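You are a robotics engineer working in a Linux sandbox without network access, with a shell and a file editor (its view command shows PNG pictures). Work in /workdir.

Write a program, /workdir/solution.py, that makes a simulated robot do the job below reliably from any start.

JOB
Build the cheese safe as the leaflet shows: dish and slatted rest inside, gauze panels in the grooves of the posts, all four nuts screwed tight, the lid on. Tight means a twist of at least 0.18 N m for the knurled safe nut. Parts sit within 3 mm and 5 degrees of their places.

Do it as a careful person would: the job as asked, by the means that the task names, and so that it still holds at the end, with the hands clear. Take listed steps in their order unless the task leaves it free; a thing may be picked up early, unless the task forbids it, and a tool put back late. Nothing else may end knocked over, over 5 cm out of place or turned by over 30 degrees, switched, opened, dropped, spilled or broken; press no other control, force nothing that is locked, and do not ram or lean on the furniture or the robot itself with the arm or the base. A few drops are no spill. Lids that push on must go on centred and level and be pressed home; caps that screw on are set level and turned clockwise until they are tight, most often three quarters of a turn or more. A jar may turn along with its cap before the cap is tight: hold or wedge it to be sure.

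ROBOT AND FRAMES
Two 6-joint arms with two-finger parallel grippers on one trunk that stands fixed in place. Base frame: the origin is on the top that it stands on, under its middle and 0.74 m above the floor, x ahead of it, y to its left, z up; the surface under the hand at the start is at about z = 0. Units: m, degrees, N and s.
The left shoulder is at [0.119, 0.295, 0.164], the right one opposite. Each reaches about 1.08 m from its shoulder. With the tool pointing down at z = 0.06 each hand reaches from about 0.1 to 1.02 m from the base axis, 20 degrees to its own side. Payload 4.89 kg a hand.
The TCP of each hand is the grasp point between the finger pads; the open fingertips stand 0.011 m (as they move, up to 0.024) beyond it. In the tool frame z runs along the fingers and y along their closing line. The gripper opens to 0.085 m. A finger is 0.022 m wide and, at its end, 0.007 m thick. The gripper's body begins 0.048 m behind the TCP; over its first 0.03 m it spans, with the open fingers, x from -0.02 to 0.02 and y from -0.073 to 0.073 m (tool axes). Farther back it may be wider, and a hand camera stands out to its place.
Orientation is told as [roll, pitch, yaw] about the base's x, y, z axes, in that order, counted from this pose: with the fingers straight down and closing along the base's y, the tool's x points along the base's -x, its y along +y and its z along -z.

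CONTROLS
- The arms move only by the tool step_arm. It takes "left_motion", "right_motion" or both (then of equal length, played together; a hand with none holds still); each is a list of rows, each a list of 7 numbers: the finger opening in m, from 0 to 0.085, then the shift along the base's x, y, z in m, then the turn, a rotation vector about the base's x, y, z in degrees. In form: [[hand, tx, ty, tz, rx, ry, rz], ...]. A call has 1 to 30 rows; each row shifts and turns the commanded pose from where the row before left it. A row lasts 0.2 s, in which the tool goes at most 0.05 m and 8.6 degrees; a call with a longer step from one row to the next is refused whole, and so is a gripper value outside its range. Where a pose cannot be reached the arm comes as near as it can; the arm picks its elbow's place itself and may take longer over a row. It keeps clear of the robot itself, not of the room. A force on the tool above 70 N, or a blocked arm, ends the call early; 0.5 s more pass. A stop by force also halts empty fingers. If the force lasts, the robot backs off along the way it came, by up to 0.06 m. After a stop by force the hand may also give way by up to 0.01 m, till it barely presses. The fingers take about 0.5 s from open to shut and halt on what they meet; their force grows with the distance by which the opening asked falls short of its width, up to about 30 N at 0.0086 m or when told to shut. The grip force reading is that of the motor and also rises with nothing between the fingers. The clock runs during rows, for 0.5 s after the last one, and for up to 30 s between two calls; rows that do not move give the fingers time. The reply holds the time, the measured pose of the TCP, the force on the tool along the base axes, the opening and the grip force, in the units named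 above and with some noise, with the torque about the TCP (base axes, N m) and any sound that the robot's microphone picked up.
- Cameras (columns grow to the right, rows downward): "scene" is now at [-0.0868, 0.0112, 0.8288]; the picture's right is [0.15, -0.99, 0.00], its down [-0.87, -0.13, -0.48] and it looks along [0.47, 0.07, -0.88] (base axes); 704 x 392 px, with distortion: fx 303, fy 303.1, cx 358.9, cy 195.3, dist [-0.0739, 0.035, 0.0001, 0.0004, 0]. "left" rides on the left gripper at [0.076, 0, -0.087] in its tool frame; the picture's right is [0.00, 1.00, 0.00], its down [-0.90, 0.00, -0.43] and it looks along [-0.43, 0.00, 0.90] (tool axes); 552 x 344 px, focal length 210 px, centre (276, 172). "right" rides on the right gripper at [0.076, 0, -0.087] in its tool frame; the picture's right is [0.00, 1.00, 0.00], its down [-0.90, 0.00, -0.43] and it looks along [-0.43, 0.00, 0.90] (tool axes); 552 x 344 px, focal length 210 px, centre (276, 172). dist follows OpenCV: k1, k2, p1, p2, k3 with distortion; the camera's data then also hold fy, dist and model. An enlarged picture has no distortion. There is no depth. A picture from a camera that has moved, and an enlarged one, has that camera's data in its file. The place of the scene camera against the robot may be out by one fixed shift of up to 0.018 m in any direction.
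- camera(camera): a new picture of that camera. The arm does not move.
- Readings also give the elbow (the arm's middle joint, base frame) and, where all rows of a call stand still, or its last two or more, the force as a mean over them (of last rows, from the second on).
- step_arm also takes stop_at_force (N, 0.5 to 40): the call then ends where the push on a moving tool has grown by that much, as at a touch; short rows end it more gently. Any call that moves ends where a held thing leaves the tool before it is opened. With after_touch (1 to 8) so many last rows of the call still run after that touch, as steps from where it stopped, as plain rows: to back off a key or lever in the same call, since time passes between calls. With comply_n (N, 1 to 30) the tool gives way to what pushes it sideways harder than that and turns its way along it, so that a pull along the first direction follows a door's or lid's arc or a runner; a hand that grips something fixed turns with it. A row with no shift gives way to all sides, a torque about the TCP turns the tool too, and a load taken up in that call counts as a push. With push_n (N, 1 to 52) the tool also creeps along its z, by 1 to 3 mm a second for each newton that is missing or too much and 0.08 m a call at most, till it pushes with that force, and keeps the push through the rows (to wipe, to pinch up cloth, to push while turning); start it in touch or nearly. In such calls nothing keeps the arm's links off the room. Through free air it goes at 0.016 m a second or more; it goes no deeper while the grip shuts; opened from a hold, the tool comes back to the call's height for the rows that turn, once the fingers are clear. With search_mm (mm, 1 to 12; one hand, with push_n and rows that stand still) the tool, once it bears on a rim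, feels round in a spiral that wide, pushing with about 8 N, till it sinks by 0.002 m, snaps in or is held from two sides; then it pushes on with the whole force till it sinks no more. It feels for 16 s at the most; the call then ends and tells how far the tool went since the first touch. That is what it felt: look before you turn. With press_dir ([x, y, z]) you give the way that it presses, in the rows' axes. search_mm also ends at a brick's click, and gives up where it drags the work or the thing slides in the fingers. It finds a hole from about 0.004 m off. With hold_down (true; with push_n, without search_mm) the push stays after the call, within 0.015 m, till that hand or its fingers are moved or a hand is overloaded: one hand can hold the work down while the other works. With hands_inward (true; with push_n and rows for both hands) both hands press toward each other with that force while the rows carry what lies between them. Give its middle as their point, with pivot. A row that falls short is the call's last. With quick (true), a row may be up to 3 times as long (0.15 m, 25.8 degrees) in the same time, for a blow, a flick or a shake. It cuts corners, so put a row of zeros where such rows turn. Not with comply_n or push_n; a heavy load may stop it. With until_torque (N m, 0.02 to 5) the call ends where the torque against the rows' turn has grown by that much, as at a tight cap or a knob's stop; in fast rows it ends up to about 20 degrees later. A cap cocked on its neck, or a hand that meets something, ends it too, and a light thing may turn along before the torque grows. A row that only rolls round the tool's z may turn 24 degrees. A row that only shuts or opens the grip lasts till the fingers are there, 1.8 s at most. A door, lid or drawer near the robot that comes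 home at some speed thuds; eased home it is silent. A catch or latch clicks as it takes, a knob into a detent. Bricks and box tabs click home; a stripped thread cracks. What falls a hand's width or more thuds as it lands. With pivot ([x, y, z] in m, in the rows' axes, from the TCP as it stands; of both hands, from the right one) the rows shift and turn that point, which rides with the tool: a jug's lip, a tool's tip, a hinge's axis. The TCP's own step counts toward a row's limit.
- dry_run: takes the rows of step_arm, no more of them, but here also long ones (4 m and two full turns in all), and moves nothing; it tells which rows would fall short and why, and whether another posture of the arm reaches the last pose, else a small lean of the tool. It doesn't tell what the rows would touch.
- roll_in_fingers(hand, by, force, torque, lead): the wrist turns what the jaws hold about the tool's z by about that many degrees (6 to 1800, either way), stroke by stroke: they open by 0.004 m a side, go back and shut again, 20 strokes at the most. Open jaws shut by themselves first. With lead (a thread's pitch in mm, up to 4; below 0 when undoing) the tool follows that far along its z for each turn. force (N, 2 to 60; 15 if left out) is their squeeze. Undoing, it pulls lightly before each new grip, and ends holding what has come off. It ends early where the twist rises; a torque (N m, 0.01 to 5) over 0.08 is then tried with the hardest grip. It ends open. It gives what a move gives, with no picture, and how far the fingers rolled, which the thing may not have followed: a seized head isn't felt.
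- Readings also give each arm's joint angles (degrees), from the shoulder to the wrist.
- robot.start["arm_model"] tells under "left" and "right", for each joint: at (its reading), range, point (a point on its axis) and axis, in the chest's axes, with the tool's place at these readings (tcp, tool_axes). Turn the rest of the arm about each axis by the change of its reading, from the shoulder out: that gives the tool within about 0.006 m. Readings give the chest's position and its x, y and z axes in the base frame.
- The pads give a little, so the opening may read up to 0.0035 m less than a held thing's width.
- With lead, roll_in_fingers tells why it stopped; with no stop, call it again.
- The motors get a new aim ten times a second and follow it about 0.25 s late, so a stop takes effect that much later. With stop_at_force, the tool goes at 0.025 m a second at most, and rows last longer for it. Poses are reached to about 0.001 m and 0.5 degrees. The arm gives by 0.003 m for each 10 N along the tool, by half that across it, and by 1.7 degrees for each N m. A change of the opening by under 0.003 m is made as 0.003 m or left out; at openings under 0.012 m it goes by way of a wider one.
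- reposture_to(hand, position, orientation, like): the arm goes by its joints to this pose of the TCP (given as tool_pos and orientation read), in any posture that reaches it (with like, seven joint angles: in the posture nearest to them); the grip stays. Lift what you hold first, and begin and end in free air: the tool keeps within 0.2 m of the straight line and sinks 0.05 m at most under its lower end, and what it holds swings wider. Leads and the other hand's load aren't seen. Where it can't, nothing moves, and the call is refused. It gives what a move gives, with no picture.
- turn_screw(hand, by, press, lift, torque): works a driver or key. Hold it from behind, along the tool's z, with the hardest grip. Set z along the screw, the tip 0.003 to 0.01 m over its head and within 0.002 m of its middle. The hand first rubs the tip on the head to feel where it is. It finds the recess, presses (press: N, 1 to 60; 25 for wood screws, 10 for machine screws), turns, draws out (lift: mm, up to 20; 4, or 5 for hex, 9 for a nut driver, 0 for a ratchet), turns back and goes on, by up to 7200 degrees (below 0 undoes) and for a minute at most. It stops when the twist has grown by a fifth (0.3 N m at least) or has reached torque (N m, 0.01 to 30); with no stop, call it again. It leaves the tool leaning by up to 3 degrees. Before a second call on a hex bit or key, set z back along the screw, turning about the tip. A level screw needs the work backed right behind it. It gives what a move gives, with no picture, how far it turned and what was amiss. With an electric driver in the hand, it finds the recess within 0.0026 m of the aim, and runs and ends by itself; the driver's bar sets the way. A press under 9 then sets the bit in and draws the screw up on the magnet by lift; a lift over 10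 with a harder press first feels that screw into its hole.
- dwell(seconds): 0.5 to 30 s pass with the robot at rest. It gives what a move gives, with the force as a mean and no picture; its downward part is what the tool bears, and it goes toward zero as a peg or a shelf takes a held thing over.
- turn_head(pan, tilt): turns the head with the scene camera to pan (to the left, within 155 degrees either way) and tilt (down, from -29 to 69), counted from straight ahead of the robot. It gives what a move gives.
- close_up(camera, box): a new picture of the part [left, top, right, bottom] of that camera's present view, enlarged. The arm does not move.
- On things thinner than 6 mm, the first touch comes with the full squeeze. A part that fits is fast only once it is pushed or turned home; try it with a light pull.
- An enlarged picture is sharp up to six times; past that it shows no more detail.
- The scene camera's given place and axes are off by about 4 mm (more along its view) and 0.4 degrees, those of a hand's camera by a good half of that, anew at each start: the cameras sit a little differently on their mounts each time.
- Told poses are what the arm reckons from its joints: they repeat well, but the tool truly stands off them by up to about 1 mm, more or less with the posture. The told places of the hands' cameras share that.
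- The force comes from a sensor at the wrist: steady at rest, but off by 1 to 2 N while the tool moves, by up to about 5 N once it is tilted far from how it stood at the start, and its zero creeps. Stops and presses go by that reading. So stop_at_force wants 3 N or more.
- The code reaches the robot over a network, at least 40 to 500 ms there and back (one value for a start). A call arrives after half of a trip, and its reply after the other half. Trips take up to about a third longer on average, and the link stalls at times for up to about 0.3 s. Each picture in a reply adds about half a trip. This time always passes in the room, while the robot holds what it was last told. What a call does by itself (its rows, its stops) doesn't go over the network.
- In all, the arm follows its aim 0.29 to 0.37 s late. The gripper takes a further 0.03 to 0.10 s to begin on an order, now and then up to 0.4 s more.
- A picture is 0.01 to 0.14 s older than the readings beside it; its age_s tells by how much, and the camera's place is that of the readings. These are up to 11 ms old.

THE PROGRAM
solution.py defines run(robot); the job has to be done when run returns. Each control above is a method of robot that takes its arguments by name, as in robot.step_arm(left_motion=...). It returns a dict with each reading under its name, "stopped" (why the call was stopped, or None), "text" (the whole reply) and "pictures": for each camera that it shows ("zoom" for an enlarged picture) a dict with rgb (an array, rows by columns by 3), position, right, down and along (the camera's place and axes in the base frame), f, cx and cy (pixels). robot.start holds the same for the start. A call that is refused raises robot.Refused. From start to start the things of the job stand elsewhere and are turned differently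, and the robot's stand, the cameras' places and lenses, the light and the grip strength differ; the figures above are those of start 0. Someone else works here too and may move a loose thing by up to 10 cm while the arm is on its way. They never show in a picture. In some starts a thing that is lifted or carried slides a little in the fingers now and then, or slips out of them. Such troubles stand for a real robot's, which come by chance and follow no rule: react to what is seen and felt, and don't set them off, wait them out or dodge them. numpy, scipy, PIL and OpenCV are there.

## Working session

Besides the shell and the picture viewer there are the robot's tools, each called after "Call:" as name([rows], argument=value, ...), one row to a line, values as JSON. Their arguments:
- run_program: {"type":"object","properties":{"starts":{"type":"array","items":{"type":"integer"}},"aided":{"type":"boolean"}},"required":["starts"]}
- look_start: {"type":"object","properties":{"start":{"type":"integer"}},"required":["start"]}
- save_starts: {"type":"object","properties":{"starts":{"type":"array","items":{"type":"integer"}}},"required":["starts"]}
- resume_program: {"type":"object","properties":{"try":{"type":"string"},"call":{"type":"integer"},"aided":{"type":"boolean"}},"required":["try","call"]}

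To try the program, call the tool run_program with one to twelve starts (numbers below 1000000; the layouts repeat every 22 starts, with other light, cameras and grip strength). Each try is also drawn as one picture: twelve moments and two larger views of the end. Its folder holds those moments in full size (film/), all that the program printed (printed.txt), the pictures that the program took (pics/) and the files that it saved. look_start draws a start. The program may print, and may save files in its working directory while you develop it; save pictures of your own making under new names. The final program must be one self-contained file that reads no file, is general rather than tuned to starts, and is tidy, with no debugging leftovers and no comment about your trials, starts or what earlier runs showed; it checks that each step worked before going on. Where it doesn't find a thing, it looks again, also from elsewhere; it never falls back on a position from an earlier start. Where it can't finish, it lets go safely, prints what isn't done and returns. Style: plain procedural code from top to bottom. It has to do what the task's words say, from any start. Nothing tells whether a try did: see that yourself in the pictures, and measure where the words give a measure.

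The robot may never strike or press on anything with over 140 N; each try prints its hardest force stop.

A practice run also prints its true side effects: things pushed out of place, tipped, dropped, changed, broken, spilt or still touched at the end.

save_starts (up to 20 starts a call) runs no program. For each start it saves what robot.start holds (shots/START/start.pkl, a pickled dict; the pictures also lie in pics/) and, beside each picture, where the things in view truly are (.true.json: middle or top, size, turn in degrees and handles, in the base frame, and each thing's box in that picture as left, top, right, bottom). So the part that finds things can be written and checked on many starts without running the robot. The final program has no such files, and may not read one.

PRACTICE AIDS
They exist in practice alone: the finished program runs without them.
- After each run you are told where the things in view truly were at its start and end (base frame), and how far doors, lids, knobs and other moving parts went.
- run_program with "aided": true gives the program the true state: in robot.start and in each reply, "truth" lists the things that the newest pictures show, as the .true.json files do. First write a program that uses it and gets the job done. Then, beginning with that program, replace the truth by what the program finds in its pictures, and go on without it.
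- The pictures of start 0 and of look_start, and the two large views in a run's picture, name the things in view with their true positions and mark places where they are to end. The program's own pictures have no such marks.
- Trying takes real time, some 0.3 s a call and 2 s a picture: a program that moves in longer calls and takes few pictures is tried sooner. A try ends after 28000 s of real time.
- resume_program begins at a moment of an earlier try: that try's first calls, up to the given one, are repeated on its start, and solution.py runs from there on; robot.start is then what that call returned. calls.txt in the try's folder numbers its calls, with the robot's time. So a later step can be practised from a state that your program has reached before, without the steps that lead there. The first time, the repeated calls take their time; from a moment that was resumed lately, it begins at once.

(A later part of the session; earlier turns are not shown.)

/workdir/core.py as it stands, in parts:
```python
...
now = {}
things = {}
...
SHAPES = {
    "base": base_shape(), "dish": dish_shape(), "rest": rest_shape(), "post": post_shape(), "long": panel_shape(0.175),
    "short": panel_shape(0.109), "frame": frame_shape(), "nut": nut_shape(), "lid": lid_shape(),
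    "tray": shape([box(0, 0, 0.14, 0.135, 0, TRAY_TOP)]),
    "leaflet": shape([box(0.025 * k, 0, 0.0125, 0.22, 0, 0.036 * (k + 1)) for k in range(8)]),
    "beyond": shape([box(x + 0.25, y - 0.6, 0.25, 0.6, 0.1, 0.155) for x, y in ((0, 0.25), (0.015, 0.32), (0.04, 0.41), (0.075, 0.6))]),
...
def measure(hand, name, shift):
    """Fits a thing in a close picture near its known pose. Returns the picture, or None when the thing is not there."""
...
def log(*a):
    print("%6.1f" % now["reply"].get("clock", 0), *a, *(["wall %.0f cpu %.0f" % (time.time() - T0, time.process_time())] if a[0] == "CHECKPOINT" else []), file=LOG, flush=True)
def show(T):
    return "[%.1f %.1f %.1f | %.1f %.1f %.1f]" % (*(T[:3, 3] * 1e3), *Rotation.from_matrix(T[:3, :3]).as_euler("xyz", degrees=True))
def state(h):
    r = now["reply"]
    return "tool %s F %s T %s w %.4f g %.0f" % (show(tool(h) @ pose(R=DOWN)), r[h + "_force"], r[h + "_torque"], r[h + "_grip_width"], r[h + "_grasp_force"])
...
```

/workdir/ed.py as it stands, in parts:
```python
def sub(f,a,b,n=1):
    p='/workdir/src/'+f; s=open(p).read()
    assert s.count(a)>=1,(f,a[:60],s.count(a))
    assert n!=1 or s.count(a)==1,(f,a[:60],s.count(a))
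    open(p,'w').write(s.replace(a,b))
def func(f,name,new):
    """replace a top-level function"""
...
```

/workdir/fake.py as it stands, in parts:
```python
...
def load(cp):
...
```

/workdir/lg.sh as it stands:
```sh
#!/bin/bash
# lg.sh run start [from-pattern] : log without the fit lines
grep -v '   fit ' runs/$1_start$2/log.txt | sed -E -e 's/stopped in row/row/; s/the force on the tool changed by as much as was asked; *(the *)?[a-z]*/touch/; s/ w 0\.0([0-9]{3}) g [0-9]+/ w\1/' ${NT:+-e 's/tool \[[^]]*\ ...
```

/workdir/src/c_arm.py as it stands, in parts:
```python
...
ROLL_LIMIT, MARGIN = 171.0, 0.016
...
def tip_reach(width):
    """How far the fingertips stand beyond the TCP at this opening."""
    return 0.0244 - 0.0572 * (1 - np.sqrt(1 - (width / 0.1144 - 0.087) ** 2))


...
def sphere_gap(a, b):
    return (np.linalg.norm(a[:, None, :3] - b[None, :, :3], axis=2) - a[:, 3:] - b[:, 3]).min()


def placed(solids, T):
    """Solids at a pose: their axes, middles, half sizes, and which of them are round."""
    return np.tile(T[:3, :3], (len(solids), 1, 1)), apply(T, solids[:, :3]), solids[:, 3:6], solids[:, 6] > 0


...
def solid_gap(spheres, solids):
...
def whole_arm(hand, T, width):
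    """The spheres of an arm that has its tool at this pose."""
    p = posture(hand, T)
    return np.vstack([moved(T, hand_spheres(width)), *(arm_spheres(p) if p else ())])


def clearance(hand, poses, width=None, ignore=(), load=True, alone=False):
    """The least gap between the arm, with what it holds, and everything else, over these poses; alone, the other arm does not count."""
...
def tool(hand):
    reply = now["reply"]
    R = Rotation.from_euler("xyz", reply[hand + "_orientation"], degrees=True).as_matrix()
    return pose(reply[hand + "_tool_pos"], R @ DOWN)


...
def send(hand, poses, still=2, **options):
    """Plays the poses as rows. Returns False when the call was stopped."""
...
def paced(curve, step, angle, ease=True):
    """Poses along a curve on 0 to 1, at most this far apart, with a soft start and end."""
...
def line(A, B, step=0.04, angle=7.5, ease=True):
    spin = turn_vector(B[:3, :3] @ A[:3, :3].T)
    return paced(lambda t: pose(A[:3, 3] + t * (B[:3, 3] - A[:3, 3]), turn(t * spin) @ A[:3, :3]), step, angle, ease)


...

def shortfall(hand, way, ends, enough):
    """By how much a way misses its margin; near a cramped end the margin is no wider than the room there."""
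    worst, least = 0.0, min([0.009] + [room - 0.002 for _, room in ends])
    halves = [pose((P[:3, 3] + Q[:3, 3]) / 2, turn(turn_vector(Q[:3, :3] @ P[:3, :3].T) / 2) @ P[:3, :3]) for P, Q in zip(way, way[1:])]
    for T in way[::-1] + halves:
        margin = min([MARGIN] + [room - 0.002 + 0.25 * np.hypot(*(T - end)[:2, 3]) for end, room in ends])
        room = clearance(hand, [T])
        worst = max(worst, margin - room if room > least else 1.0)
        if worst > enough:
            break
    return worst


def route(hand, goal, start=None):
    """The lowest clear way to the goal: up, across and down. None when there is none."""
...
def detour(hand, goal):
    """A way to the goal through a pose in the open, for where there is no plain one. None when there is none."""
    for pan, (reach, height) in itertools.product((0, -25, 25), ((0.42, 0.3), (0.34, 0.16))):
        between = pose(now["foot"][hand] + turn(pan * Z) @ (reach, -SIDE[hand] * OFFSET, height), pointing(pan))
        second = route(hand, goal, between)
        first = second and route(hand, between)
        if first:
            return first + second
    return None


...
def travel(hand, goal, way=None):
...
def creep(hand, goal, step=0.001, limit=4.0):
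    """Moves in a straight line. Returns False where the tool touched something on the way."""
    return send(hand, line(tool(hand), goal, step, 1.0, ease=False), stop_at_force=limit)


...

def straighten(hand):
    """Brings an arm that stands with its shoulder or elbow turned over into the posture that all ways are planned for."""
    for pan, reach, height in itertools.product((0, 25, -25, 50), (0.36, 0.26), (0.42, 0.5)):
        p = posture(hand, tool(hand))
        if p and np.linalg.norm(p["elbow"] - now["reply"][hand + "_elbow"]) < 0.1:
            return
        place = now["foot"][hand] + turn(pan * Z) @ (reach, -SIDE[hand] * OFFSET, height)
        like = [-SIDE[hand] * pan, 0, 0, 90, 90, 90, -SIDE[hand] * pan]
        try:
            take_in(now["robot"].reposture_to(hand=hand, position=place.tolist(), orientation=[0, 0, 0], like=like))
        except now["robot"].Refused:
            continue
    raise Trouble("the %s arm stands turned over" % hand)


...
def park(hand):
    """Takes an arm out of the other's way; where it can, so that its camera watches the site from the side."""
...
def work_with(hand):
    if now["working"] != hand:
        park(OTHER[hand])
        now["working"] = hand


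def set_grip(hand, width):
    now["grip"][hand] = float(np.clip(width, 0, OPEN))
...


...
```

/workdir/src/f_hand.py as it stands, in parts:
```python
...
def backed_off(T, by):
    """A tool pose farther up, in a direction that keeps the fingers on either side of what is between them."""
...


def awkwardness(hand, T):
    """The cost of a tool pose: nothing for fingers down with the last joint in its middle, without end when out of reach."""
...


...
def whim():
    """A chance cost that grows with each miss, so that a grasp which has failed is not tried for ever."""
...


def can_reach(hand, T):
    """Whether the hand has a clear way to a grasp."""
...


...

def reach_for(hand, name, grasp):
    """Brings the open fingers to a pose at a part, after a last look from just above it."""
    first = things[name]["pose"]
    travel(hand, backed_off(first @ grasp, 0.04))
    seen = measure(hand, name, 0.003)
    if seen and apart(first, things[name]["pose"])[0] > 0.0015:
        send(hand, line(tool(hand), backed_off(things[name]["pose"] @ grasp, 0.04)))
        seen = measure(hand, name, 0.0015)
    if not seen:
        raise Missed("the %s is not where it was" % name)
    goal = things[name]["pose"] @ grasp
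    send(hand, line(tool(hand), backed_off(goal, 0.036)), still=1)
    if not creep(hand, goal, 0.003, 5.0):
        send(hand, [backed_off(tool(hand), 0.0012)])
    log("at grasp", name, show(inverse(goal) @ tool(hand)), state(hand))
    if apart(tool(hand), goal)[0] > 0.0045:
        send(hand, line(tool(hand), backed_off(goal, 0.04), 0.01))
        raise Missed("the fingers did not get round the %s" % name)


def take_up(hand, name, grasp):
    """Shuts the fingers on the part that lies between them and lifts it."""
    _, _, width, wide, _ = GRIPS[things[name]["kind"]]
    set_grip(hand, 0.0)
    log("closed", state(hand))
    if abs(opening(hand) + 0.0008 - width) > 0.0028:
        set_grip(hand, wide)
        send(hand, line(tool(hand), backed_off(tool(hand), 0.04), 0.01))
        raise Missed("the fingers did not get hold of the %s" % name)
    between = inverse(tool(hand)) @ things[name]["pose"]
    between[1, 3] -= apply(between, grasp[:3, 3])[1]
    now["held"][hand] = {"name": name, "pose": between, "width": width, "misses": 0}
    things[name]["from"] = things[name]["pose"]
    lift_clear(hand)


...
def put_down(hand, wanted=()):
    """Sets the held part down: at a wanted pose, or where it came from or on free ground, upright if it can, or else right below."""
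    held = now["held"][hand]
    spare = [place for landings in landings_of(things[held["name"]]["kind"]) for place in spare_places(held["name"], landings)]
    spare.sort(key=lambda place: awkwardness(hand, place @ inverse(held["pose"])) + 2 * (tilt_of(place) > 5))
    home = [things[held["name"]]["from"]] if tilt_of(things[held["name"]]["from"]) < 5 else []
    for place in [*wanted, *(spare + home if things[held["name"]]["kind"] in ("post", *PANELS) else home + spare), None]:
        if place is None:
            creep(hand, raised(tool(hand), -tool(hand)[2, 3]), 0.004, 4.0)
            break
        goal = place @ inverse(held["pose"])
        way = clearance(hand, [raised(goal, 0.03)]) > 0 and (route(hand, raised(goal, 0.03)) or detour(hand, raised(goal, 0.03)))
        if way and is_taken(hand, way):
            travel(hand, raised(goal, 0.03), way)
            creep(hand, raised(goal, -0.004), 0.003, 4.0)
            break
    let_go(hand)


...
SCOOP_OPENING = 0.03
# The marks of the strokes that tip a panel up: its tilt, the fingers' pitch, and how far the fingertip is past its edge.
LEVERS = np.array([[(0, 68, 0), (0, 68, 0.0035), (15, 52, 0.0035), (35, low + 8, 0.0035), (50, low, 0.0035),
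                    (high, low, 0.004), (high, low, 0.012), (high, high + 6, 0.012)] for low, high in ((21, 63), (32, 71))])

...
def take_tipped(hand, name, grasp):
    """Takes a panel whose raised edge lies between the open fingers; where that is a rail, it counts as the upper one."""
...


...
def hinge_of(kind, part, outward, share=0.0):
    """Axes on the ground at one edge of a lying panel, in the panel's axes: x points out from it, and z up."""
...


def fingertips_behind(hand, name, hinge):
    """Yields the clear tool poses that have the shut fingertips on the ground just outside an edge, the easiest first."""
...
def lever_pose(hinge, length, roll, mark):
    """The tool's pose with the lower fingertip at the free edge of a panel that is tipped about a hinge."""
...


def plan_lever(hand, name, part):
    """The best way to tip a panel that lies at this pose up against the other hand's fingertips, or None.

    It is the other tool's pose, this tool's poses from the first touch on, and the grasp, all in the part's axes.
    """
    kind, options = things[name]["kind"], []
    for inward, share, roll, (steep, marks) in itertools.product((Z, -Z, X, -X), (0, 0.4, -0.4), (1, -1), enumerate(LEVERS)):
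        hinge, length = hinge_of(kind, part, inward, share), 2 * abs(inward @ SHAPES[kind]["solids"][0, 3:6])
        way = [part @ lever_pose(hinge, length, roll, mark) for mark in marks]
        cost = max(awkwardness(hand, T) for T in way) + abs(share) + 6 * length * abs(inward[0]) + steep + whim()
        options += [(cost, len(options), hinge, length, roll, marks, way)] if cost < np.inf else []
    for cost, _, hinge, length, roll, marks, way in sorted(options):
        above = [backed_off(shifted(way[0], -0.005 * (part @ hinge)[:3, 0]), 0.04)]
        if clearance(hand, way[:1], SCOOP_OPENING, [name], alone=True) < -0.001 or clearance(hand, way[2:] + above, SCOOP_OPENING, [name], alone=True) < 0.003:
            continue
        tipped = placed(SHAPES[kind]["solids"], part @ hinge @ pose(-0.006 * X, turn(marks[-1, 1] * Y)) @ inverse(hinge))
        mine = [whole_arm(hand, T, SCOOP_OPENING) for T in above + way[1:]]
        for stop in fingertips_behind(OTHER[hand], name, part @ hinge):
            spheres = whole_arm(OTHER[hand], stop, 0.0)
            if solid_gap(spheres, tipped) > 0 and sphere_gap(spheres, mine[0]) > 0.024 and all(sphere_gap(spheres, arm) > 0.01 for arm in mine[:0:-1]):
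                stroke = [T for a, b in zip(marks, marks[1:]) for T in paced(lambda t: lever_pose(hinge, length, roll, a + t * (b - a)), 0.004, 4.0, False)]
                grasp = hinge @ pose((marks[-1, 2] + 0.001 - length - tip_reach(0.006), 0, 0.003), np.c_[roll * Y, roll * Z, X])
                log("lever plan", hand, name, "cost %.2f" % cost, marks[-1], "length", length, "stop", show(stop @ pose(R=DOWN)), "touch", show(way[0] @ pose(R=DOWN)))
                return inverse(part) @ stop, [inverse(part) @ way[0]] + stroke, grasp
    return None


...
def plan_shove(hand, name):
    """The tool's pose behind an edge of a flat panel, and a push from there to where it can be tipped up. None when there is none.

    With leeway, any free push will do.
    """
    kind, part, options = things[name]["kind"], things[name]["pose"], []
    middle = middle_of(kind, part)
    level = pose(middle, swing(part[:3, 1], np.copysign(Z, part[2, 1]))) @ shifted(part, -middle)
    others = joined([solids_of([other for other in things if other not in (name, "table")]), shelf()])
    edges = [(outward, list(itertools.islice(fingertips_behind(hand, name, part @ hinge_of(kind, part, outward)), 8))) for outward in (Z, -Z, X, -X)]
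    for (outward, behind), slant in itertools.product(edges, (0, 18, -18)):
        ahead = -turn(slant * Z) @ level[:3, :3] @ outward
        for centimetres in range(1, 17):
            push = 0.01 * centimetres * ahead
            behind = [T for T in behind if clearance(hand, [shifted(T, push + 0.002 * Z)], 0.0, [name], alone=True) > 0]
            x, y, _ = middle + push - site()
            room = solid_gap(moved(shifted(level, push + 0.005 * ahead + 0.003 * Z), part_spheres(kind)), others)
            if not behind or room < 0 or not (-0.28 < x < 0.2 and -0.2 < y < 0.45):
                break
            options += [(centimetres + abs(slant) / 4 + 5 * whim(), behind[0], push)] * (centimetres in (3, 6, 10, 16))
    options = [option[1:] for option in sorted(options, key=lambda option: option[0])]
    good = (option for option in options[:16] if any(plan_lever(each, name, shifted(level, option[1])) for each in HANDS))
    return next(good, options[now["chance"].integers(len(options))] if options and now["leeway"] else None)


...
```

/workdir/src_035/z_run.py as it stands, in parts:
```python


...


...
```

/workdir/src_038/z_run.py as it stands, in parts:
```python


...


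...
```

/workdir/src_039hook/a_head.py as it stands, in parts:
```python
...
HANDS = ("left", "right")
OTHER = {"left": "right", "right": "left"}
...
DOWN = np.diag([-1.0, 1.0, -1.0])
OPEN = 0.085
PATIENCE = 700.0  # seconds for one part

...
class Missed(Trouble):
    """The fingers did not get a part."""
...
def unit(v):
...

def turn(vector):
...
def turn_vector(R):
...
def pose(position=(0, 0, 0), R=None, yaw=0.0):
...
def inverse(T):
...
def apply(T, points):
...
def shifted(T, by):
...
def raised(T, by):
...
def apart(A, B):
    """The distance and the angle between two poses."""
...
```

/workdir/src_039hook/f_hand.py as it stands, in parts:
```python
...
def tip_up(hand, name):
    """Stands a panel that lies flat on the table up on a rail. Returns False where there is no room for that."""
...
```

```bash
cd /workdir; W=230 ./lg.sh 041 287 | grep -v "chunk\| plan long\|option" | awk '$1>200 && $1<400' | cut -c1-230 | head -50; grep -n "fit safe" runs/041_start287/log.txt | tail -5 | cut -c1-200; awk '$0~/ 2[5-9][0-9]\.| 3[0-3][0-9]\./' runs/041_start287/calls.txt | head -60 | cut -c1-150
```

```text
 201.1 STATE long 1 [0.184 0.059 0.002] [221.8 98.3 2.3 | -90.0 0.1 136.5] TRUE [([0.164, 0.079, 0.055], -43.0, 90)]
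 203.2 STATE long 1 [0.184 0.059 0.002] [221.8 98.3 2.3 | -90.0 0.1 136.5] TRUE [([0.16, 0.083, 0.067], -43.0, 90)]
 205.2 STATE long 1 [0.184 0.059 0.002] [221.8 98.3 2.3 | -90.0 0.1 136.5] TRUE [([0.153, 0.09, 0.075], -43.0, 90)]
 207.3 STATE long 1 [0.184 0.059 0.002] [221.8 98.3 2.3 | -90.0 0.1 136.5] TRUE [([0.146, 0.096, 0.081], -43.0, 90)]
 209.4 STATE long 1 [0.184 0.059 0.002] [221.8 98.3 2.3 | -90.0 0.1 136.5] TRUE [([0.139, 0.103, 0.085], -43.0, 90)]
 211.5 STATE long 1 [0.184 0.059 0.002] [221.8 98.3 2.3 | -90.0 0.1 136.5] TRUE [([0.137, 0.105, 0.086], -43.0, 90)]
 213.6 STATE long 1 [0.184 0.059 0.002] [221.8 98.3 2.3 | -90.0 0.1 136.5] TRUE [([0.137, 0.105, 0.086], -43.0, 90)]
 215.2 STATE long 1 [0.184 0.059 0.002] [221.8 98.3 2.3 | -90.0 0.1 136.5] TRUE [([0.137, 0.105, 0.086], -43.0, 90)]
 215.2 levered tool [144.2 98.9 180.5 | 13.1 0.3 46.4] F [0.8, -0.7, -0.4] T [0.12, 0.14, 0.0] w304 stop tool [105.4 128.4 27.4 | -0.3 -30.1 1.8] F [0.1, 0.5, 0.6] T [-0.07, 0.03, 0.02] w 0.0000 g 14
 215.2 STATE long 1 [0.184 0.059 0.002] [221.8 98.3 2.3 | -90.0 0.1 136.5] TRUE [([0.137, 0.105, 0.086], -43.0, 90)]
 216.7 closed tool [144.7 98.6 180.3 | 12.6 0.3 46.4] F [1.8, -1.5, 0.5] T [-0.23, -0.16, 0.02] w068
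 238.8 STOP row 12 (right hand): touch [240.9 -49.2 186.3 | -0.6 -0.1 45.0] F [0.5, 0.1, 0.7] T [0.02, 0.05, 0.01] w060 
 242.1 RESULT levered mode 1
 249.0 kept k_002_long1.pkl
 249.0 inspected long 1 2 [212.6 -78.9 87.4 | 53.5 -89.8 171.2] 0.47 hunt [0.34 0.1  0.07]
 249.0 STATE long 1 [ 0.251 -0.041  0.088] [212.6 -78.9 87.4 | 53.5 -89.8 171.2] TRUE [([0.252, -0.04, 0.087], 135.0, 90)]
 249.0 RESULT tilt 90 mode 1
 302.2 at grasp long 1 [-0.3 -0.2 0.8 | 0.3 0.2 0.0] tool [294.8 2.8 99.3 | -0.7 50.1 44.7] F [0.3, -0.6, 2.1] T [0.19, -0.1, -0.06] w220
 303.3 closed tool [294.8 2.9 99.4 | -0.7 50.1 44.7] F [0.0, -0.8, 2.9] T [0.25, -0.12, -0.07] w060
 321.5 DROPPED long 1 [146.7 152.4 19.1 | -40.4 0.7 -90.4]
 329.1 kept k_003_long1.pkl
 329.1 inspected long 1 2 [142.6 145.6 24.2 | 89.7 0.7 97.0] 0.66 hunt [0.46 0.27 0.2 ]
 329.1 STATE long 1 [0.197 0.152 0.024] [142.6 145.6 24.2 | 89.7 0.7 97.0] TRUE [([0.197, 0.152, 0.024], -83.0, 90)]
 329.1 CHECKPOINT flat long 1 call 143 wall 1401 cpu 115
 329.1 MODE 2
 329.1 lever plan right long 1 cost 1.59 [ 8.6e+01  7.8e+01 -2.0e-02] length 0.175 stop [201.6 164.0 46.9 | -30.0 0.0 -38.0] touch [218.9 -28.8 52.5 | 22.0 0.0 7.0]
 329.1 shove plan right long 1 [184.7 249.2 45.5 | -0.7 -0.3 7.0] [ 0.012 -0.099 -0.   ]
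 360.8 LEEWAY 0.004
 360.8 LEEWAY 0.009
 360.8 LEEWAY 0.009
 360.8 RESULT TROUBLE mode 2 the right arm has no clear way
 369.3 kept k_004_long1.pkl
 369.3 inspected long 1 2 [142.9 145.6 23.1 | 89.7 0.2 97.1] 0.67 hunt [0.45 0.19 0.18]
 369.3 STATE long 1 [0.197 0.152 0.023] [142.9 145.6 23.1 | 89.7 0.2 97.1] TRUE [([0.197, 0.152, 0.024], -83.0, 90)]
 369.3 RESULT tilt 90 mode 2
 369.3 CHECKPOINT flat long 1 call 152 wall 1654 cpu 219
 369.3 MODE 0
 369.3 lever plan left long 1 cost 1.44 [6.3e+01 6.9e+01 1.2e-02] length 0.109 stop [238.6 157.6 47.8 | 0.0 -30.0 -172.9] touch [118.2 142.6 51.4 | 22.0 0.0 -82.9]
 369.3 shove plan left long 1 [264.8 160.9 46.0 | -0.2 -0.3 7.1] [-0.03  -0.004 -0.   ]
 385.0 LEEWAY 0.004
 393.4 RESULT TROUBLE mode 0 the long 1 is not where it was
36:  84.0    fit safe [409.2 49.4 0.2 | -0.1 0.2 90.4] share 0.77 0.84 0.70 383 colour 0.99 zoom 1.1
37:  95.5    fit safe [409.5 49.6 4.5 | -0.0 0.2 90.4] share 0.74 0.83 0.67 411 colour 0.99 zoom 1.2
38: 104.0    fit safe [411.3 49.7 4.6 | 0.0 0.1 90.4] share 0.66 0.78 0.56 412 colour 1.00 zoom 1.2
39: 108.9    fit safe [410.5 47.7 4.6 | -0.2 0.1 90.4] share 0.76 0.85 0.68 409 colour 0.99 zoom 1.2
40: 108.9    fit safe [410.4 49.0 4.6 | -0.1 0.1 90.4] share 0.75 0.82 0.69 1231 colour 1.00 zoom 1.2
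123 256.1 s dry_run
124 259.4 s step_arm
125 260.6 s step_arm
126 291.7 s step_arm
127 292.6 s dry_run
128 297.1 s step_arm
129 297.2 s close_up
130 298.5 s step_arm
131 302.2 s step_arm
132 303.3 s step_arm
133 306.0 s step_arm
134 314.6 s step_arm
135 317.9 s step_arm
136 319.6 s step_arm
137 321.5 s step_arm
138 322.2 s dry_run
139 324.9 s step_arm
140 325.0 s close_up
141 325.6 s dry_run
142 329.1 s step_arm
143 329.2 s close_up
```

```bash
cd /workdir; sed -n 125,138p runs/041_start287/calls.txt | cut -c1-200; ls runs/041_start287/film | head -20; cat exp/devlog.py | head -70; cat > t51.py <<'E'
from fake import *
G=load('runs/041_start287/cp_143.pkl')
g=type('g',(),G); now,things=G['now'],G['things']
import numpy as np
def P(v):
    return G['pose'](np.array(v[:3])/1e3, Rotation.from_euler('xyz',v[3:],degrees=True).as_matrix())
print({n:G['show'](t['pose']) for n,t in things.items() if n in('safe','long 1','rack','tray')})
print(G['show'](G['tool']('left')@G['pose'](R=G['DOWN'])), G['show'](G['tool']('right')@G['pose'](R=G['DOWN'])))
things['long 1']['pose']=P([212.6,-78.9,87.4,53.5,-89.8,171.2])
r=now['reply']; r['right_tool_pos']=[.2948,.0029,.0994]; r['right_orientation']=[-.7,50.1,44.7]; now['width']['right']=.006
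held=G['inverse'](G['tool']('right'))@things['long 1']['pose']
now['held']['right']={'name':'long 1','pose':held,'width':.006}
r['right_tool_pos'][2]+=.035
goal=P([146.7,152.4,19.1,-40.4,0.7,-90.4])@G['inverse'](held)
way=G['route']('right',goal); print('route',way is not None)
way=way or G['detour']('right',goal)
for T in way:
    p=G['posture']('right',T); print(G['show'](T@G['pose'](R=G['DOWN'])),'room %.3f'%G['clearance']('right',[T]),'roll %.0f pan %.0f'%(p['roll'],p['pan']), np.round(p['heel'],2), np.round(p['wrist'],2))
E
python3 t51.py
```

```text
125 260.6 s step_arm
126 291.7 s step_arm
127 292.6 s dry_run
128 297.1 s step_arm
129 297.2 s close_up
130 298.5 s step_arm
131 302.2 s step_arm
132 303.3 s step_arm
133 306.0 s step_arm
134 314.6 s step_arm
135 317.9 s step_arm
136 319.6 s step_arm
137 321.5 s step_arm
138 322.2 s dry_run
00_0s.png
01_19s.png
02_46s.png
03_79s.png
04_103s.png
05_128s.png
06_153s.png
07_180s.png
08_214s.png
09_292s.png
10_380s.png
11_426s.png
import pickle, base64, zlib, time, traceback
LOG = open("log.txt", "w")
T0 = time.time()
def log(*a):
    print("%6.1f" % now["reply"].get("clock", 0), *a, *(["wall %.0f cpu %.0f" % (time.time() - T0, time.process_time())] if a[0] == "CHECKPOINT" else []), file=LOG, flush=True)
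def show(T):
    return "[%.1f %.1f %.1f | %.1f %.1f %.1f]" % (*(T[:3, 3] * 1e3), *Rotation.from_matrix(T[:3, :3]).as_euler("xyz", degrees=True))
def state(h):
    r = now["reply"]
    return "tool %s F %s T %s w %.4f g %.0f" % (show(tool(h) @ pose(R=DOWN)), r[h + "_force"], r[h + "_torque"], r[h + "_grip_width"], r[h + "_grasp_force"])
class Counting:
    def __init__(s, r, n=0): s.r, s.n, s.start, s.Refused = r, n, r.start, r.Refused
    def __getattr__(s, k):
        def f(**kw):
            s.n += 1
            out = getattr(s.r, k)(**kw)
            s.last = out
            if k in ('camera', 'close_up') and out.get('truth') is not None: now['truth'] = out['truth']
            return out
        return f
def checkpoint(label, **extra):
    n = now["robot"].n
    log("CHECKPOINT", label, "call", n)
    pickle.dump(dict(things=things, now={k: v for k, v in now.items() if k not in ("robot", "reply", "tried")}, reply={k: v for k, v in now["reply"].items() if k != "pictures"}, cloth=SHAPES.get("cloth"), extra=extra, n=n), open("cp_%d.pkl" % n, "wb"))
def restore(robot, blob):
    d = pickle.loads(zlib.decompress(base64.b64decode(blob)))
    things.clear(); things.update(d["things"]); now.clear(); now.update(d["now"]); now.update(robot=Counting(robot, d["n"]), reply=d["reply"])
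    if d["cloth"]: SHAPES["cloth"] = d["cloth"]
    SHAPES["safe"] = merged([("base", np.eye(4)), *now["built"].values()])
    return d["extra"]
def guarded(f):
    try: f()
    except Exception as e:
        log(traceback.format_exc()); print("FAILED", repr(e)); checkpoint("failed")
KEPT = [0]
def keep_pics(name, pics, force=False, place=None, radius=None):
    if not (force or name[:4] in ("long", "shor", "stuc")): return
    KEPT[0] += 1
    out = []
    for pic in pics:
        q = {k: v for k, v in pic.items() if k not in ("log", "blurred", "tints")}
        q["jpg"] = cv2.imencode(".jpg", np.clip(np.exp(pic["log"]) - 8 + 0.5, 0, 255).astype(np.uint8)[:, :, ::-1], [1, 95])[1]
        out.append(q)
    f = "k_%03d_%s.pkl" % (KEPT[0], name.replace(" ", ""))
    pickle.dump(dict(pics=out, things=things, now={k: v for k, v in now.items() if k not in ("robot", "reply", "tried")}, reply={k: v for k, v in now["reply"].items() if k != "pictures"}, cloth=SHAPES.get("cloth"), extra=name, place=place, radius=radius, truth=now.get("truth")), open(f, "wb"))
    log("kept", f)
{'safe': '[410.4 49.0 0.8 | -0.1 0.1 90.4]', 'tray': '[329.9 -285.3 0.0 | 0.0 0.0 0.0]', 'rack': '[330.3 384.8 -0.2 | 0.0 0.1 -0.0]', 'long 1': '[142.6 145.6 24.2 | 89.7 0.7 97.0]'}
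[105.3 128.7 67.7 | -0.3 -30.1 1.8] [231.4 169.6 229.8 | 0.3 10.1 20.2]
route False
[294.8 2.9 154.4 | -0.7 50.1 44.7] room 0.037 roll -0 pan 45 [0.38 0.09 0.39] [0.42 0.14 0.31]
[294.8 2.9 194.4 | -0.7 50.1 44.7] room 0.059 roll -0 pan 45 [0.38 0.09 0.43] [0.42 0.14 0.35]
[294.8 2.9 234.4 | -0.7 50.1 44.7] room 0.068 roll -0 pan 45 [0.38 0.09 0.47] [0.42 0.14 0.39]
[294.8 2.9 274.4 | -0.7 50.1 44.7] room 0.070 roll -0 pan 45 [0.38 0.09 0.51] [0.42 0.14 0.43]
[294.8 2.9 294.4 | -0.7 50.1 44.7] room 0.071 roll -0 pan 45 [0.38 0.09 0.53] [0.42 0.14 0.45]
[304.0 -12.4 294.4 | -0.6 47.3 42.2] room 0.063 roll -0 pan 43 [0.38 0.06 0.53] [0.43 0.11 0.46]
[321.3 -42.8 294.4 | -0.5 41.8 37.3] room 0.041 roll -1 pan 38 [0.39 0.01 0.54] [0.45 0.06 0.48]
[337.3 -73.2 294.4 | -0.4 36.2 32.4] room 0.039 roll -1 pan 34 [ 0.39 -0.04  0.55] [0.46 0.   0.49]
[352.0 -104.0 294.4 | -0.3 30.6 27.4] room 0.060 roll -1 pan 29 [ 0.39 -0.09  0.55] [ 0.46 -0.05  0.5 ]
[365.3 -135.3 294.4 | -0.3 25.1 22.5] room 0.089 roll -1 pan 24 [ 0.38 -0.13  0.56] [ 0.46 -0.1   0.51]
[376.9 -167.4 294.4 | -0.2 19.5 17.5] room 0.097 roll -1 pan 19 [ 0.36 -0.17  0.56] [ 0.45 -0.14  0.52]
[386.5 -200.3 294.4 | -0.1 13.9 12.5] room 0.094 roll -1 pan 14 [ 0.35 -0.21  0.55] [ 0.44 -0.19  0.53]
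[393.9 -234.0 294.4 | -0.1 8.4 7.5] room 0.090 roll -1 pan 9 [ 0.33 -0.24  0.55] [ 0.43 -0.23  0.53]
[398.6 -268.6 294.4 | -0.0 2.8 2.5] room 0.088 roll -0 pan 3 [ 0.31 -0.27  0.54] [ 0.41 -0.27  0.54]
[399.9 -286.1 294.4 | 0.0 0.0 0.0] room 0.087 roll 0 pan 0 [ 0.3  -0.29  0.54] [ 0.4  -0.29  0.54]
[399.9 -286.1 277.6 | 0.0 0.0 0.0] room 0.087 roll 0 pan 0 [ 0.3  -0.29  0.52] [ 0.4  -0.29  0.52]
[399.9 -286.1 244.0 | 0.0 0.0 0.0] room 0.068 roll 0 pan 0 [ 0.3  -0.29  0.49] [ 0.4  -0.29  0.49]
[399.9 -286.1 210.4 | 0.0 0.0 0.0] room 0.039 roll 0 pan 0 [ 0.3  -0.29  0.45] [ 0.4  -0.29  0.45]
[399.9 -286.1 176.8 | 0.0 0.0 0.0] room 0.017 roll 0 pan 0 [ 0.3  -0.29  0.42] [ 0.4  -0.29  0.42]
[399.9 -286.1 160.0 | 0.0 0.0 0.0] room 0.001 roll 0 pan 0 [ 0.3  -0.29  0.4 ] [ 0.4  -0.29  0.4 ]
[399.9 -286.1 177.9 | 0.0 0.0 0.0] room 0.018 roll 0 pan 0 [ 0.3  -0.29  0.42] [ 0.4  -0.29  0.42]
[399.9 -286.1 213.7 | 0.0 0.0 0.0] room 0.042 roll 0 pan 0 [ 0.3  -0.29  0.46] [ 0.4  -0.29  0.46]
[399.9 -286.1 249.6 | 0.0 0.0 0.0] room 0.073 roll 0 pan 0 [ 0.3  -0.29  0.49] [ 0.4  -0.29  0.49]
[399.9 -286.1 267.5 | 0.0 0.0 0.0] room 0.087 roll 0 pan 0 [ 0.3  -0.29  0.51] [ 0.4  -0.29  0.51]
[406.8 -267.7 267.5 | 1.8 -1.4 3.1] room 0.087 roll 1 pan 2 [ 0.3  -0.28  0.51] [ 0.4  -0.28  0.51]
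[416.9 -228.8 267.5 | 5.4 -4.2 9.3] room 0.085 roll 4 pan 5 [ 0.3  -0.26  0.5 ] [ 0.4  -0.25  0.51]
[421.7 -187.9 267.5 | 9.1 -7.0 15.2] room 0.082 roll 7 pan 9 [ 0.31 -0.25  0.49] [ 0.4  -0.23  0.5 ]
[421.0 -145.8 267.5 | 12.8 -9.8 21.0] room 0.055 roll 9 pan 12 [ 0.31 -0.23  0.49] [ 0.4  -0.21  0.5 ]
[414.7 -103.6 267.5 | 16.5 -12.5 26.5] room 0.021 roll 12 pan 15 [ 0.31 -0.21  0.48] [ 0.4  -0.19  0.49]
[403.0 -62.5 267.5 | 20.3 -15.1 31.8] room 0.004 roll 14 pan 19 [ 0.3  -0.2   0.47] [ 0.4  -0.17  0.49]
[386.3 -23.1 267.5 | 24.1 -17.6 36.9] room 0.029 roll 16 pan 22 [ 0.3  -0.18  0.46] [ 0.39 -0.14  0.48]
[364.8 13.9 267.5 | 28.1 -20.1 41.7] room 0.040 roll 19 pan 25 [ 0.3  -0.16  0.45] [ 0.39 -0.12  0.47]
[339.1 48.0 267.5 | 32.1 -22.4 46.4] room 0.020 roll 21 pan 28 [ 0.29 -0.14  0.44] [ 0.38 -0.1   0.46]
[309.5 78.9 267.5 | 36.3 -24.7 50.8] room 0.063 roll 24 pan 31 [ 0.28 -0.13  0.43] [ 0.37 -0.08  0.44]
[276.4 106.0 267.5 | 40.7 -26.9 55.1] room 0.075 roll 27 pan 34 [ 0.28 -0.11  0.42] [ 0.36 -0.05  0.43]
[240.4 129.2 267.5 | 45.3 -28.9 59.2] room 0.033 roll 31 pan 38 [ 0.27 -0.09  0.41] [ 0.35 -0.03  0.42]
[221.6 139.0 267.5 | 47.7 -29.9 61.2] room 0.012 roll 34 pan 39 [ 0.26 -0.08  0.4 ] [ 0.34 -0.02  0.41]
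[221.6 139.0 251.5 | 47.7 -29.9 61.2] room 0.014 roll 34 pan 39 [ 0.26 -0.08  0.39] [ 0.34 -0.02  0.39]
[221.6 139.0 219.5 | 47.7 -29.9 61.2] room 0.028 roll 34 pan 39 [ 0.26 -0.08  0.35] [ 0.34 -0.02  0.36]
[221.6 139.0 187.5 | 47.7 -29.9 61.2] room 0.016 roll 34 pan 39 [ 0.26 -0.08  0.32] [ 0.34 -0.02  0.33]
[221.6 139.0 155.5 | 47.7 -29.9 61.2] room 0.003 roll 34 pan 39 [ 0.26 -0.08  0.29] [ 0.34 -0.02  0.3 ]
[221.6 139.0 123.5 | 47.7 -29.9 61.2] room 0.004 roll 34 pan 39 [ 0.26 -0.08  0.26] [ 0.34 -0.02  0.26]
[221.6 139.0 107.5 | 47.7 -29.9 61.2] room 0.015 roll 34 pan 39 [ 0.26 -0.08  0.24] [ 0.34 -0.02  0.25]
```

```bash
cd /workdir; cp -r src src_041; cat > e1.py <<'E'
from ed import sub, func
sub('src/a_head.py','PATIENCE = 700.0','PATIENCE = 900.0')
func('src/c_arm.py','shortfall','''def shortfall(hand, way, ends, enough):
    """By how much a way misses its margin; near a cramped end the margin is no wider than the room there."""
    worst = 0.0
    halves = [pose((P[:3, 3] + Q[:3, 3]) / 2, turn(turn_vector(Q[:3, :3] @ P[:3, :3].T) / 2) @ P[:3, :3]) for P, Q in zip(way, way[1:])]
    for T in way[::-1] + halves:
        margin, least = (min([most] + [room - 0.002 + slope * np.hypot(*(T - end)[:2, 3]) for end, room in ends])
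                         for most, slope in ((MARGIN, 0.25), (0.009, 0.04)))
        room = clearance(hand, [T])
        worst = max(worst, margin - room if room > least else 1.0)
        if worst > enough:
            break
    return worst
''')
sub('src/c_arm.py','''((0.42, 0.3), (0.34, 0.16))):''','''((0.42, 0.3), (0.34, 0.18))):''')
sub('src/c_arm.py','''        second = route(hand, goal, between)
''','''        second = clearance(hand, [between]) > 0.01 and route(hand, goal, between)
''')
sub('src/c_arm.py','''def straighten(hand):''','''def draw_back(hand, direction, ignore):
    """Draws the hand back in a straight line, as far as there is room."""
    way = [shifted(tool(hand), far * direction) for far in (0.005, *np.arange(0.02, 0.15, 0.02))]
    least = min(clearance(hand, way[2:3], ignore=ignore), 0.005)
    send(hand, way[:3] + list(itertools.takewhile(lambda T: clearance(hand, [T], ignore=ignore) > least, way[3:])))


def straighten(hand):''')
func('src/f_hand.py','reach_for','''def reach_for(hand, name, grasp, feel=0.0):
    """Brings the fingers to a pose at a part, after a last look from just above it; they may feel a little deeper for the ground."""
    first = things[name]["pose"]
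    travel(hand, backed_off(first @ grasp, 0.04))
    seen = measure(hand, name, 0.003)
    if seen and apart(first, things[name]["pose"])[0] > 0.0015:
        send(hand, line(tool(hand), backed_off(things[name]["pose"] @ grasp, 0.04)))
        seen = measure(hand, name, 0.0015)
    if not seen and not feel:
        raise Missed("the %s is not where it was" % name)
    goal = things[name]["pose"] @ grasp
    send(hand, line(tool(hand), backed_off(goal, 0.036)), still=1)
    if not creep(hand, backed_off(goal, -feel), 0.003, 5.0):
        send(hand, [backed_off(tool(hand), 0.0012)])
    elif feel:
        send(hand, [goal])
    log("at grasp", name, show(inverse(goal) @ tool(hand)), state(hand))
    if apart(tool(hand), goal)[0] > 0.0045 + feel * (tool(hand)[2, 3] < goal[2, 3]):
        send(hand, line(tool(hand), backed_off(goal, 0.04), 0.01))
        raise Missed("the fingers did not get round the %s" % name)
''')
sub('src/f_hand.py','''            creep(hand, raised(goal, -0.004), 0.003, 4.0)''','''            creep(hand, raised(goal, -0.01), 0.003, 6.0)''')
sub('src/f_hand.py','''LEVERS = np.array([[(0, 68, 0), (0, 68, 0.0035), (15, 52, 0.0035), (35, low + 8, 0.0035), (50, low, 0.0035),
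                    (high, low, 0.004), (high, low, 0.012), (high, high + 6, 0.012)] for low, high in ((21, 63), (32, 71))])''',
'''LEVERS = np.array([[(0, 68, 0), (0, 68, 0.004), (15, 52, 0.0035), (35, low + 8, 0.0025), (50, low, 0.002),
                    (high, low, 0.0035), (high - 2, low, 0.012), (high - 7, high + 6, 0.012)] for low, high in ((21, 63), (32, 71))])''')
func('src/f_hand.py','plan_lever','''def lever_plans(hand, name, part):
    """Yields the ways to tip a panel that lies at this pose up against the other hand's fingertips, the best first.

    Each is the other tool's pose, this tool's poses from the first touch on, and the grasp, all in the part's axes.
    """
    kind, options = things[name]["kind"], []
    for inward, share, roll, (steep, marks) in itertools.product((Z, -Z, X, -X), (0, 0.4, -0.4), (1, -1), enumerate(LEVERS)):
        hinge, length = hinge_of(kind, part, inward, share), 2 * abs(inward @ SHAPES[kind]["solids"][0, 3:6])
        way = [part @ lever_pose(hinge, length, roll, mark) for mark in marks]
        cost = max(awkwardness(hand, T) for T in way) + abs(share) + 6 * length * abs(inward[0]) + steep + whim()
        options += [(cost, len(options), hinge, length, roll, marks, way)] if cost < np.inf else []
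    for cost, _, hinge, length, roll, marks, way in sorted(options):
        above = [backed_off(shifted(way[0], -0.005 * (part @ hinge)[:3, 0]), 0.04)]
        if clearance(hand, way[:1], SCOOP_OPENING, [name], alone=True) < -0.001 or clearance(hand, way[2:] + above, SCOOP_OPENING, [name], alone=True) < 0.003:
            continue
        tipped = placed(SHAPES[kind]["solids"], part @ hinge @ pose(-0.006 * X, turn(marks[-1, 1] * Y)) @ inverse(hinge))
        mine = [whole_arm(hand, T, SCOOP_OPENING) for T in above + way[1:]]
        for stop in fingertips_behind(OTHER[hand], name, part @ hinge):
            spheres = whole_arm(OTHER[hand], stop, 0.0)
            if solid_gap(spheres, tipped) > 0 and sphere_gap(spheres, mine[0]) > 0.024 and all(sphere_gap(spheres, arm) > 0.01 for arm in mine[:0:-1]):
                stroke = [T for a, b in zip(marks, marks[1:]) for T in paced(lambda t: lever_pose(hinge, length, roll, a + t * (b - a)), 0.004, 4.0, False)]
                up_to = apply(inverse(hinge) @ stroke[-1], (0, 0, tip_reach(0.006)))[2] / np.sin(np.radians(marks[-1, 1]))
                grasp = hinge @ pose((-up_to - tip_reach(0.006), 0, 0.003), np.c_[roll * Y, roll * Z, X])
                log("lever plan", hand, name, "cost %.2f" % cost, marks[-1], "length", length, "depth %.3f" % (length - up_to), "stop", show(stop @ pose(R=DOWN)), "touch", show(way[0] @ pose(R=DOWN)))
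                yield inverse(part) @ stop, [inverse(part) @ way[0]] + stroke, grasp
                break
''')
func('src/f_hand.py','lever','''def tip_up(hand, name, stroke, grasp):
    """Pushes a flat panel home against its stop and tips it up until its edge slips between the fingers."""
    reach_for(hand, name, shifted(stroke[0], -0.005 * grasp[:3, 2]), 0.005)
    part, start = things[name]["pose"], tool(hand)
    for _ in range(3):
        if apart(start, tool(hand))[0] < 0.0095:
            creep(hand, shifted(tool(hand), 0.02 * (part @ grasp)[:3, 2]), 0.002, 5.0)
    log("lever touch", show(inverse(part @ stroke[0]) @ tool(hand)), state(hand), "stop", state(OTHER[hand]))
    part = shifted(part, (tool(hand) - part @ stroke[0])[:3, 3])
    send(hand, [part @ T for T in stroke[1:]], still=1, stop_at_force=30.0)
    log("levered", state(hand), "stop", state(OTHER[hand]))
    things[name]["pose"] = tool(hand) @ inverse(grasp)


def lever(hand, name):
    """Tips a flat panel up against the other hand's fingertips, takes it and stands it up. Returns False where there is no way."""
    other, part = OTHER[hand], things[name]["pose"]
    for stop, stroke, grasp in itertools.islice(lever_plans(hand, name, part), 4):
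        work_with(other)
        set_grip(other, 0.0)
        if can_reach(other, part @ stop):
            break
    else:
        return False
    set_grip(hand, SCOOP_OPENING)
    reach_for(other, name, stop, 0.005)
    now["working"] = hand
    try:
        tip_up(hand, name, stroke, grasp)
    finally:
        draw_back(other, unit(0.15 * (part @ grasp)[:3, 2] - tool(other)[:3, 2]), [name])
        park(other)
    take_tipped(hand, name, grasp)
    put_down(hand)
    work_with(other)
    return True
''')
sub('src/f_hand.py','''if any(plan_lever(each, name, shifted(level, option[1])) for each in HANDS))''','''if any(any(lever_plans(each, name, shifted(level, option[1]))) for each in HANDS))''')
sub('src/f_hand.py','''    set_grip(hand, 0.0)
    reach_for(hand, name, inverse(things[name]["pose"]) @ raised(behind, -0.002))''','''    set_grip(hand, 0.0)
    if not can_reach(hand, behind):
        return False
    reach_for(hand, name, inverse(things[name]["pose"]) @ behind, 0.005)''')
E
python3 e1.py && sed -n '/^def plan_shove/,/^def raise_panel/p' src/f_hand.py; cat t47.py; cat t44.py | head -60
```

```text
from t44 import *
def last_cp(run,start,label):
    d='runs/%s_start%d'%(run,start)
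    ms=re.findall(r'CHECKPOINT %s.* call (\d+)'%label,open(d+'/log.txt').read())
    return d+'/cp_%s.pkl'%ms[-1]
for run,start,label,kind in (('040',268,'trouble','long'),('040',277,'trouble','short'),('038',261,'stuck','long'),('030',241,'(?:stuck|trouble)','short')):
    try: G=load(last_cp(run,start,label))
    except Exception as e: print(start,e); continue
    globals().update({k:v for k,v in G.items() if k[:2]!='__'})
    if 'rack' not in things or things['rack']['kind']!='stand': print('old',things.get('rack',{}).get('kind')); things['rack']['kind']='stand'
    now['leeway']=0.0; now['missed']=0
    name=[n for n in things if things[n]['kind']==kind and abs(things[n]['pose'][2,1])>0.9][0]
    print('==',start,name,show(things[name]['pose'])); t=time.time()
    try: print(raise_panel(name), show(things[name]['pose']))
    except Trouble as e: print('trouble',e)
    print('cpu %.1f'%(time.time()-t))
from fake import *
import io,warnings
warnings.filterwarnings('ignore')
def scene(run,start,after):
    d='runs/%s_start%d'%(run,start)
    ms=re.findall(r'CHECKPOINT (?:post|long|short) \d+ done call (\d+)',open(d+'/log.txt').read())
    G=load(d+'/cp_%s.pkl'%ms[after]); G['LOG']=io.StringIO(); return G
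def flat_poses(G,name,n,rng):
    globals().update({k:v for k,v in G.items() if k[:2]!='__'})
    kind=things[name]['kind']; out=[]; rack=things['rack']['pose']
    shelf=placed(np.array([box(0.22,0.01,0.055,0.13,0,0.008)]),rack)
    others=joined([solids_of([o for o in things if o not in (name,'table')]),shelf])
    while len(out)<n:
        c=np.array([rng.uniform(.14,.62),site()[1]+rng.uniform(-.12,.42)]); yaw=rng.uniform(0,180)
        for z in (.003,.011,.021):
            T=pose((*c,z),turn(yaw*Z)@turn(90*X))@pose(-PANEL_H/2*Z)
            sp=moved(T,part_spheres(kind))
            if solid_gap(sp,others)>-0.0002:
                if z==.003 or solid_gap(np.array([[*c,z-.005,.012 if z>.02 else .001]]),others)<0: out.append(T)
                break
    return outTraceback (most recent call last):
  File "/workdir/e1.py", line 2, in <module>
    sub('src/a_head.py','PATIENCE = 700.0','PATIENCE = 900.0')
    ~~~^^^^^^^^^^^^^^^^^^^^^^^^^^^^^^^^^^^^^^^^^^^^^^^^^^^^^^^
  File "/workdir/ed.py", line 2, in sub
    p='/workdir/src/'+f; s=open(p).read()
                           ~~~~^^^
FileNotFoundError: [Errno 2] No such file or directory: '/workdir/src/src/a_head.py'
```

```bash
cd /workdir; sed -i "s#'src/#'#g" e1.py; python3 e1.py && ./build.sh src/z_run.py && python3 t47.py 2>&1 | cut -c1-220 | tail -60
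```

```text
== 268 long 0 [515.6 431.5 11.4 | -90.5 0.0 -138.7]
1232.6 lever plan left long 0 cost 1.81 [5.6e+01 6.9e+01 1.2e-02] length 0.109 depth 0.016 stop [623.2 356.5 34.8 | 0.4 -30.3 86.1] touch [545.4 450.6 39.4 | -21.5 -0.0 41.3]
1250.3 at grasp long 0 [0.0 0.0 0.0 | 0.0 0.0 0.0] tool [623.2 356.5 34.8 | 0.4 -30.3 86.1] F [-1.1, 0.8, -1.2] T [0.01, 0.02, -0.03] w 0.0060 g 0
1259.5 at grasp long 0 [0.0 0.0 0.0 | 0.0 0.0 -0.0] tool [542.1 454.4 39.4 | -21.5 -0.0 41.3] F [2.4, -0.8, 0.5] T [0.05, 0.23, 0.07] w 0.0300 g 0
1262.8 lever touch [0.0 -13.9 5.6 | 0.0 0.0 -0.0] tool [555.3 439.4 39.3 | -21.5 -0.0 41.3] F [2.4, -0.8, 0.5] T [0.05, 0.23, 0.07] w 0.0300 g 0 stop tool [623.2 356.5 34.8 | 0.4 -30.3 86.1] F [-1.1, 0.8, -1.2] T [0.01, 
1273.6 levered tool [594.2 395.2 117.5 | -20.5 -0.0 41.3] F [2.4, -0.8, 0.5] T [0.05, 0.23, 0.07] w 0.0300 g 0 stop tool [623.2 356.5 34.8 | 0.4 -30.3 86.1] F [-1.1, 0.8, -1.2] T [0.01, 0.02, -0.03] w 0.0060 g 0
1283.1 closed tool [594.2 395.2 117.5 | -20.5 -0.0 41.3] F [2.4, -0.8, 0.5] T [0.05, 0.23, 0.07] w 0.0060 g 0
True [180.0 99.0 -10.0 | 0.0 0.0 135.0]
cpu 2.6
== 277 short 2 [466.0 324.4 8.7 | -88.0 -5.7 67.9]
1445.7 lever plan left short 2 cost 2.62 [5.6e+01 6.9e+01 1.2e-02] length 0.109 depth 0.016 stop [516.8 259.9 33.0 | 30.0 0.0 58.0] touch [554.0 375.3 38.6 | -22.0 0.0 -22.0]
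1445.7 shove plan left short 2 [351.9 367.9 35.0 | 5.7 2.0 -21.9] [ 0.1   -0.007 -0.   ]
1458.3 at grasp short 2 [0.0 0.0 0.0 | -0.0 0.0 0.0] tool [351.9 367.9 35.0 | 5.7 2.0 -21.9] F [-0.8, 0.2, -0.7] T [0.02, -0.05, -0.03] w 0.0060 g 0
1463.6 shoved [565.8 317.3 8.7 | -88.0 -5.7 67.9] tool [455.6 360.6 35.0 | 5.7 2.0 -21.9] F [-0.8, 0.2, -0.7] T [0.02, -0.05, -0.03] w 0.0060 g 0
True [565.8 317.3 8.7 | -88.0 -5.7 67.9]
cpu 15.7
== 261 long 1 [176.2 45.3 2.5 | -90.0 0.1 135.0]
 686.4 lever plan left long 1 cost 1.51 [5.6e+01 6.9e+01 1.2e-02] length 0.109 depth 0.016 stop [93.3 -49.9 25.0 | 29.9 -0.0 35.0] touch [172.6 41.8 30.5 | -22.0 -0.1 -45.0]
 698.6 at grasp long 1 [0.0 0.0 0.0 | -0.0 0.0 0.0] tool [93.3 -49.9 25.0 | 29.9 -0.0 35.0] F [-1.5, 2.0, -0.4] T [-0.14, -0.07, 0.07] w 0.0060 g 0
 709.2 at grasp long 1 [0.0 0.0 0.0 | 0.0 0.0 -0.0] tool [176.1 45.3 30.5 | -22.0 -0.1 -45.0] F [0.2, 0.8, -1.5] T [-0.14, 0.06, 0.03] w 0.0300 g 0
 712.3 lever touch [0.0 -13.9 5.6 | 0.0 0.0 -0.0] tool [162.0 31.2 30.5 | -22.0 -0.1 -45.0] F [0.2, 0.8, -1.5] T [-0.14, 0.06, 0.03] w 0.0300 g 0 stop tool [93.3 -49.9 25.0 | 29.9 -0.0 35.0] F [-1.5, 2.0, -0.4] T [-0.14,
 723.1 levered tool [120.7 -9.9 109.3 | -21.0 -0.1 -45.0] F [0.2, 0.8, -1.5] T [-0.14, 0.06, 0.03] w 0.0300 g 0 stop tool [93.3 -49.9 25.0 | 29.9 -0.0 35.0] F [-1.5, 2.0, -0.4] T [-0.14, -0.07, 0.07] w 0.0060 g 0
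 730.6 closed tool [120.7 -9.9 109.3 | -21.0 -0.1 -45.0] F [0.2, 0.8, -1.5] T [-0.14, 0.06, 0.03] w 0.0060 g 0
True [240.0 49.5 -10.0 | 0.0 0.0 135.0]
cpu 1.3
old tray
== 241 short 3 [362.9 393.9 17.0 | -85.5 6.8 82.5]
 869.9 lever plan left short 3 cost 3.14 [6.4e+01 7.7e+01 1.2e-02] length 0.109 depth 0.015 stop [309.5 324.5 49.8 | 43.3 8.0 37.1] touch [318.1 453.1 43.1 | -28.8 4.5 -8.0]
 882.7 at grasp short 3 [0.0 0.0 0.0 | -0.0 0.0 -0.0] tool [309.5 324.5 49.8 | 43.3 8.0 37.1] F [-4.4, 0.1, -3.9] T [0.26, -0.07, -0.31] w 0.0060 g 0
 892.5 at grasp short 3 [0.0 0.0 0.0 | -0.0 0.0 -0.0] tool [318.7 458.0 42.5 | -28.8 4.5 -8.0] F [-0.4, 1.4, -0.6] T [-0.18, -0.05, 0.1] w 0.0300 g 0
 895.8 lever touch [-0.0 -13.9 5.6 | -0.0 0.0 -0.0] tool [316.2 438.4 44.9 | -28.8 4.5 -8.0] F [-0.4, 1.4, -0.6] T [-0.18, -0.05, 0.1] w 0.0300 g 0 stop tool [309.5 324.5 49.8 | 43.3 8.0 37.1] F [-4.4, 0.1, -3.9] T [0.26
 907.4 levered tool [314.4 374.5 136.9 | -19.8 4.5 -8.0] F [-0.4, 1.4, -0.6] T [-0.18, -0.05, 0.1] w 0.0300 g 0 stop tool [309.5 324.5 49.8 | 43.3 8.0 37.1] F [-4.4, 0.1, -3.9] T [0.26, -0.07, -0.31] w 0.0060 g 0
 914.9 closed tool [314.4 374.5 136.9 | -19.8 4.5 -8.0] F [-0.4, 1.4, -0.6] T [-0.18, -0.05, 0.1] w 0.0060 g 0
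True [218.5 61.7 44.5 | -45.0 -90.0 0.0]
cpu 1.8
```

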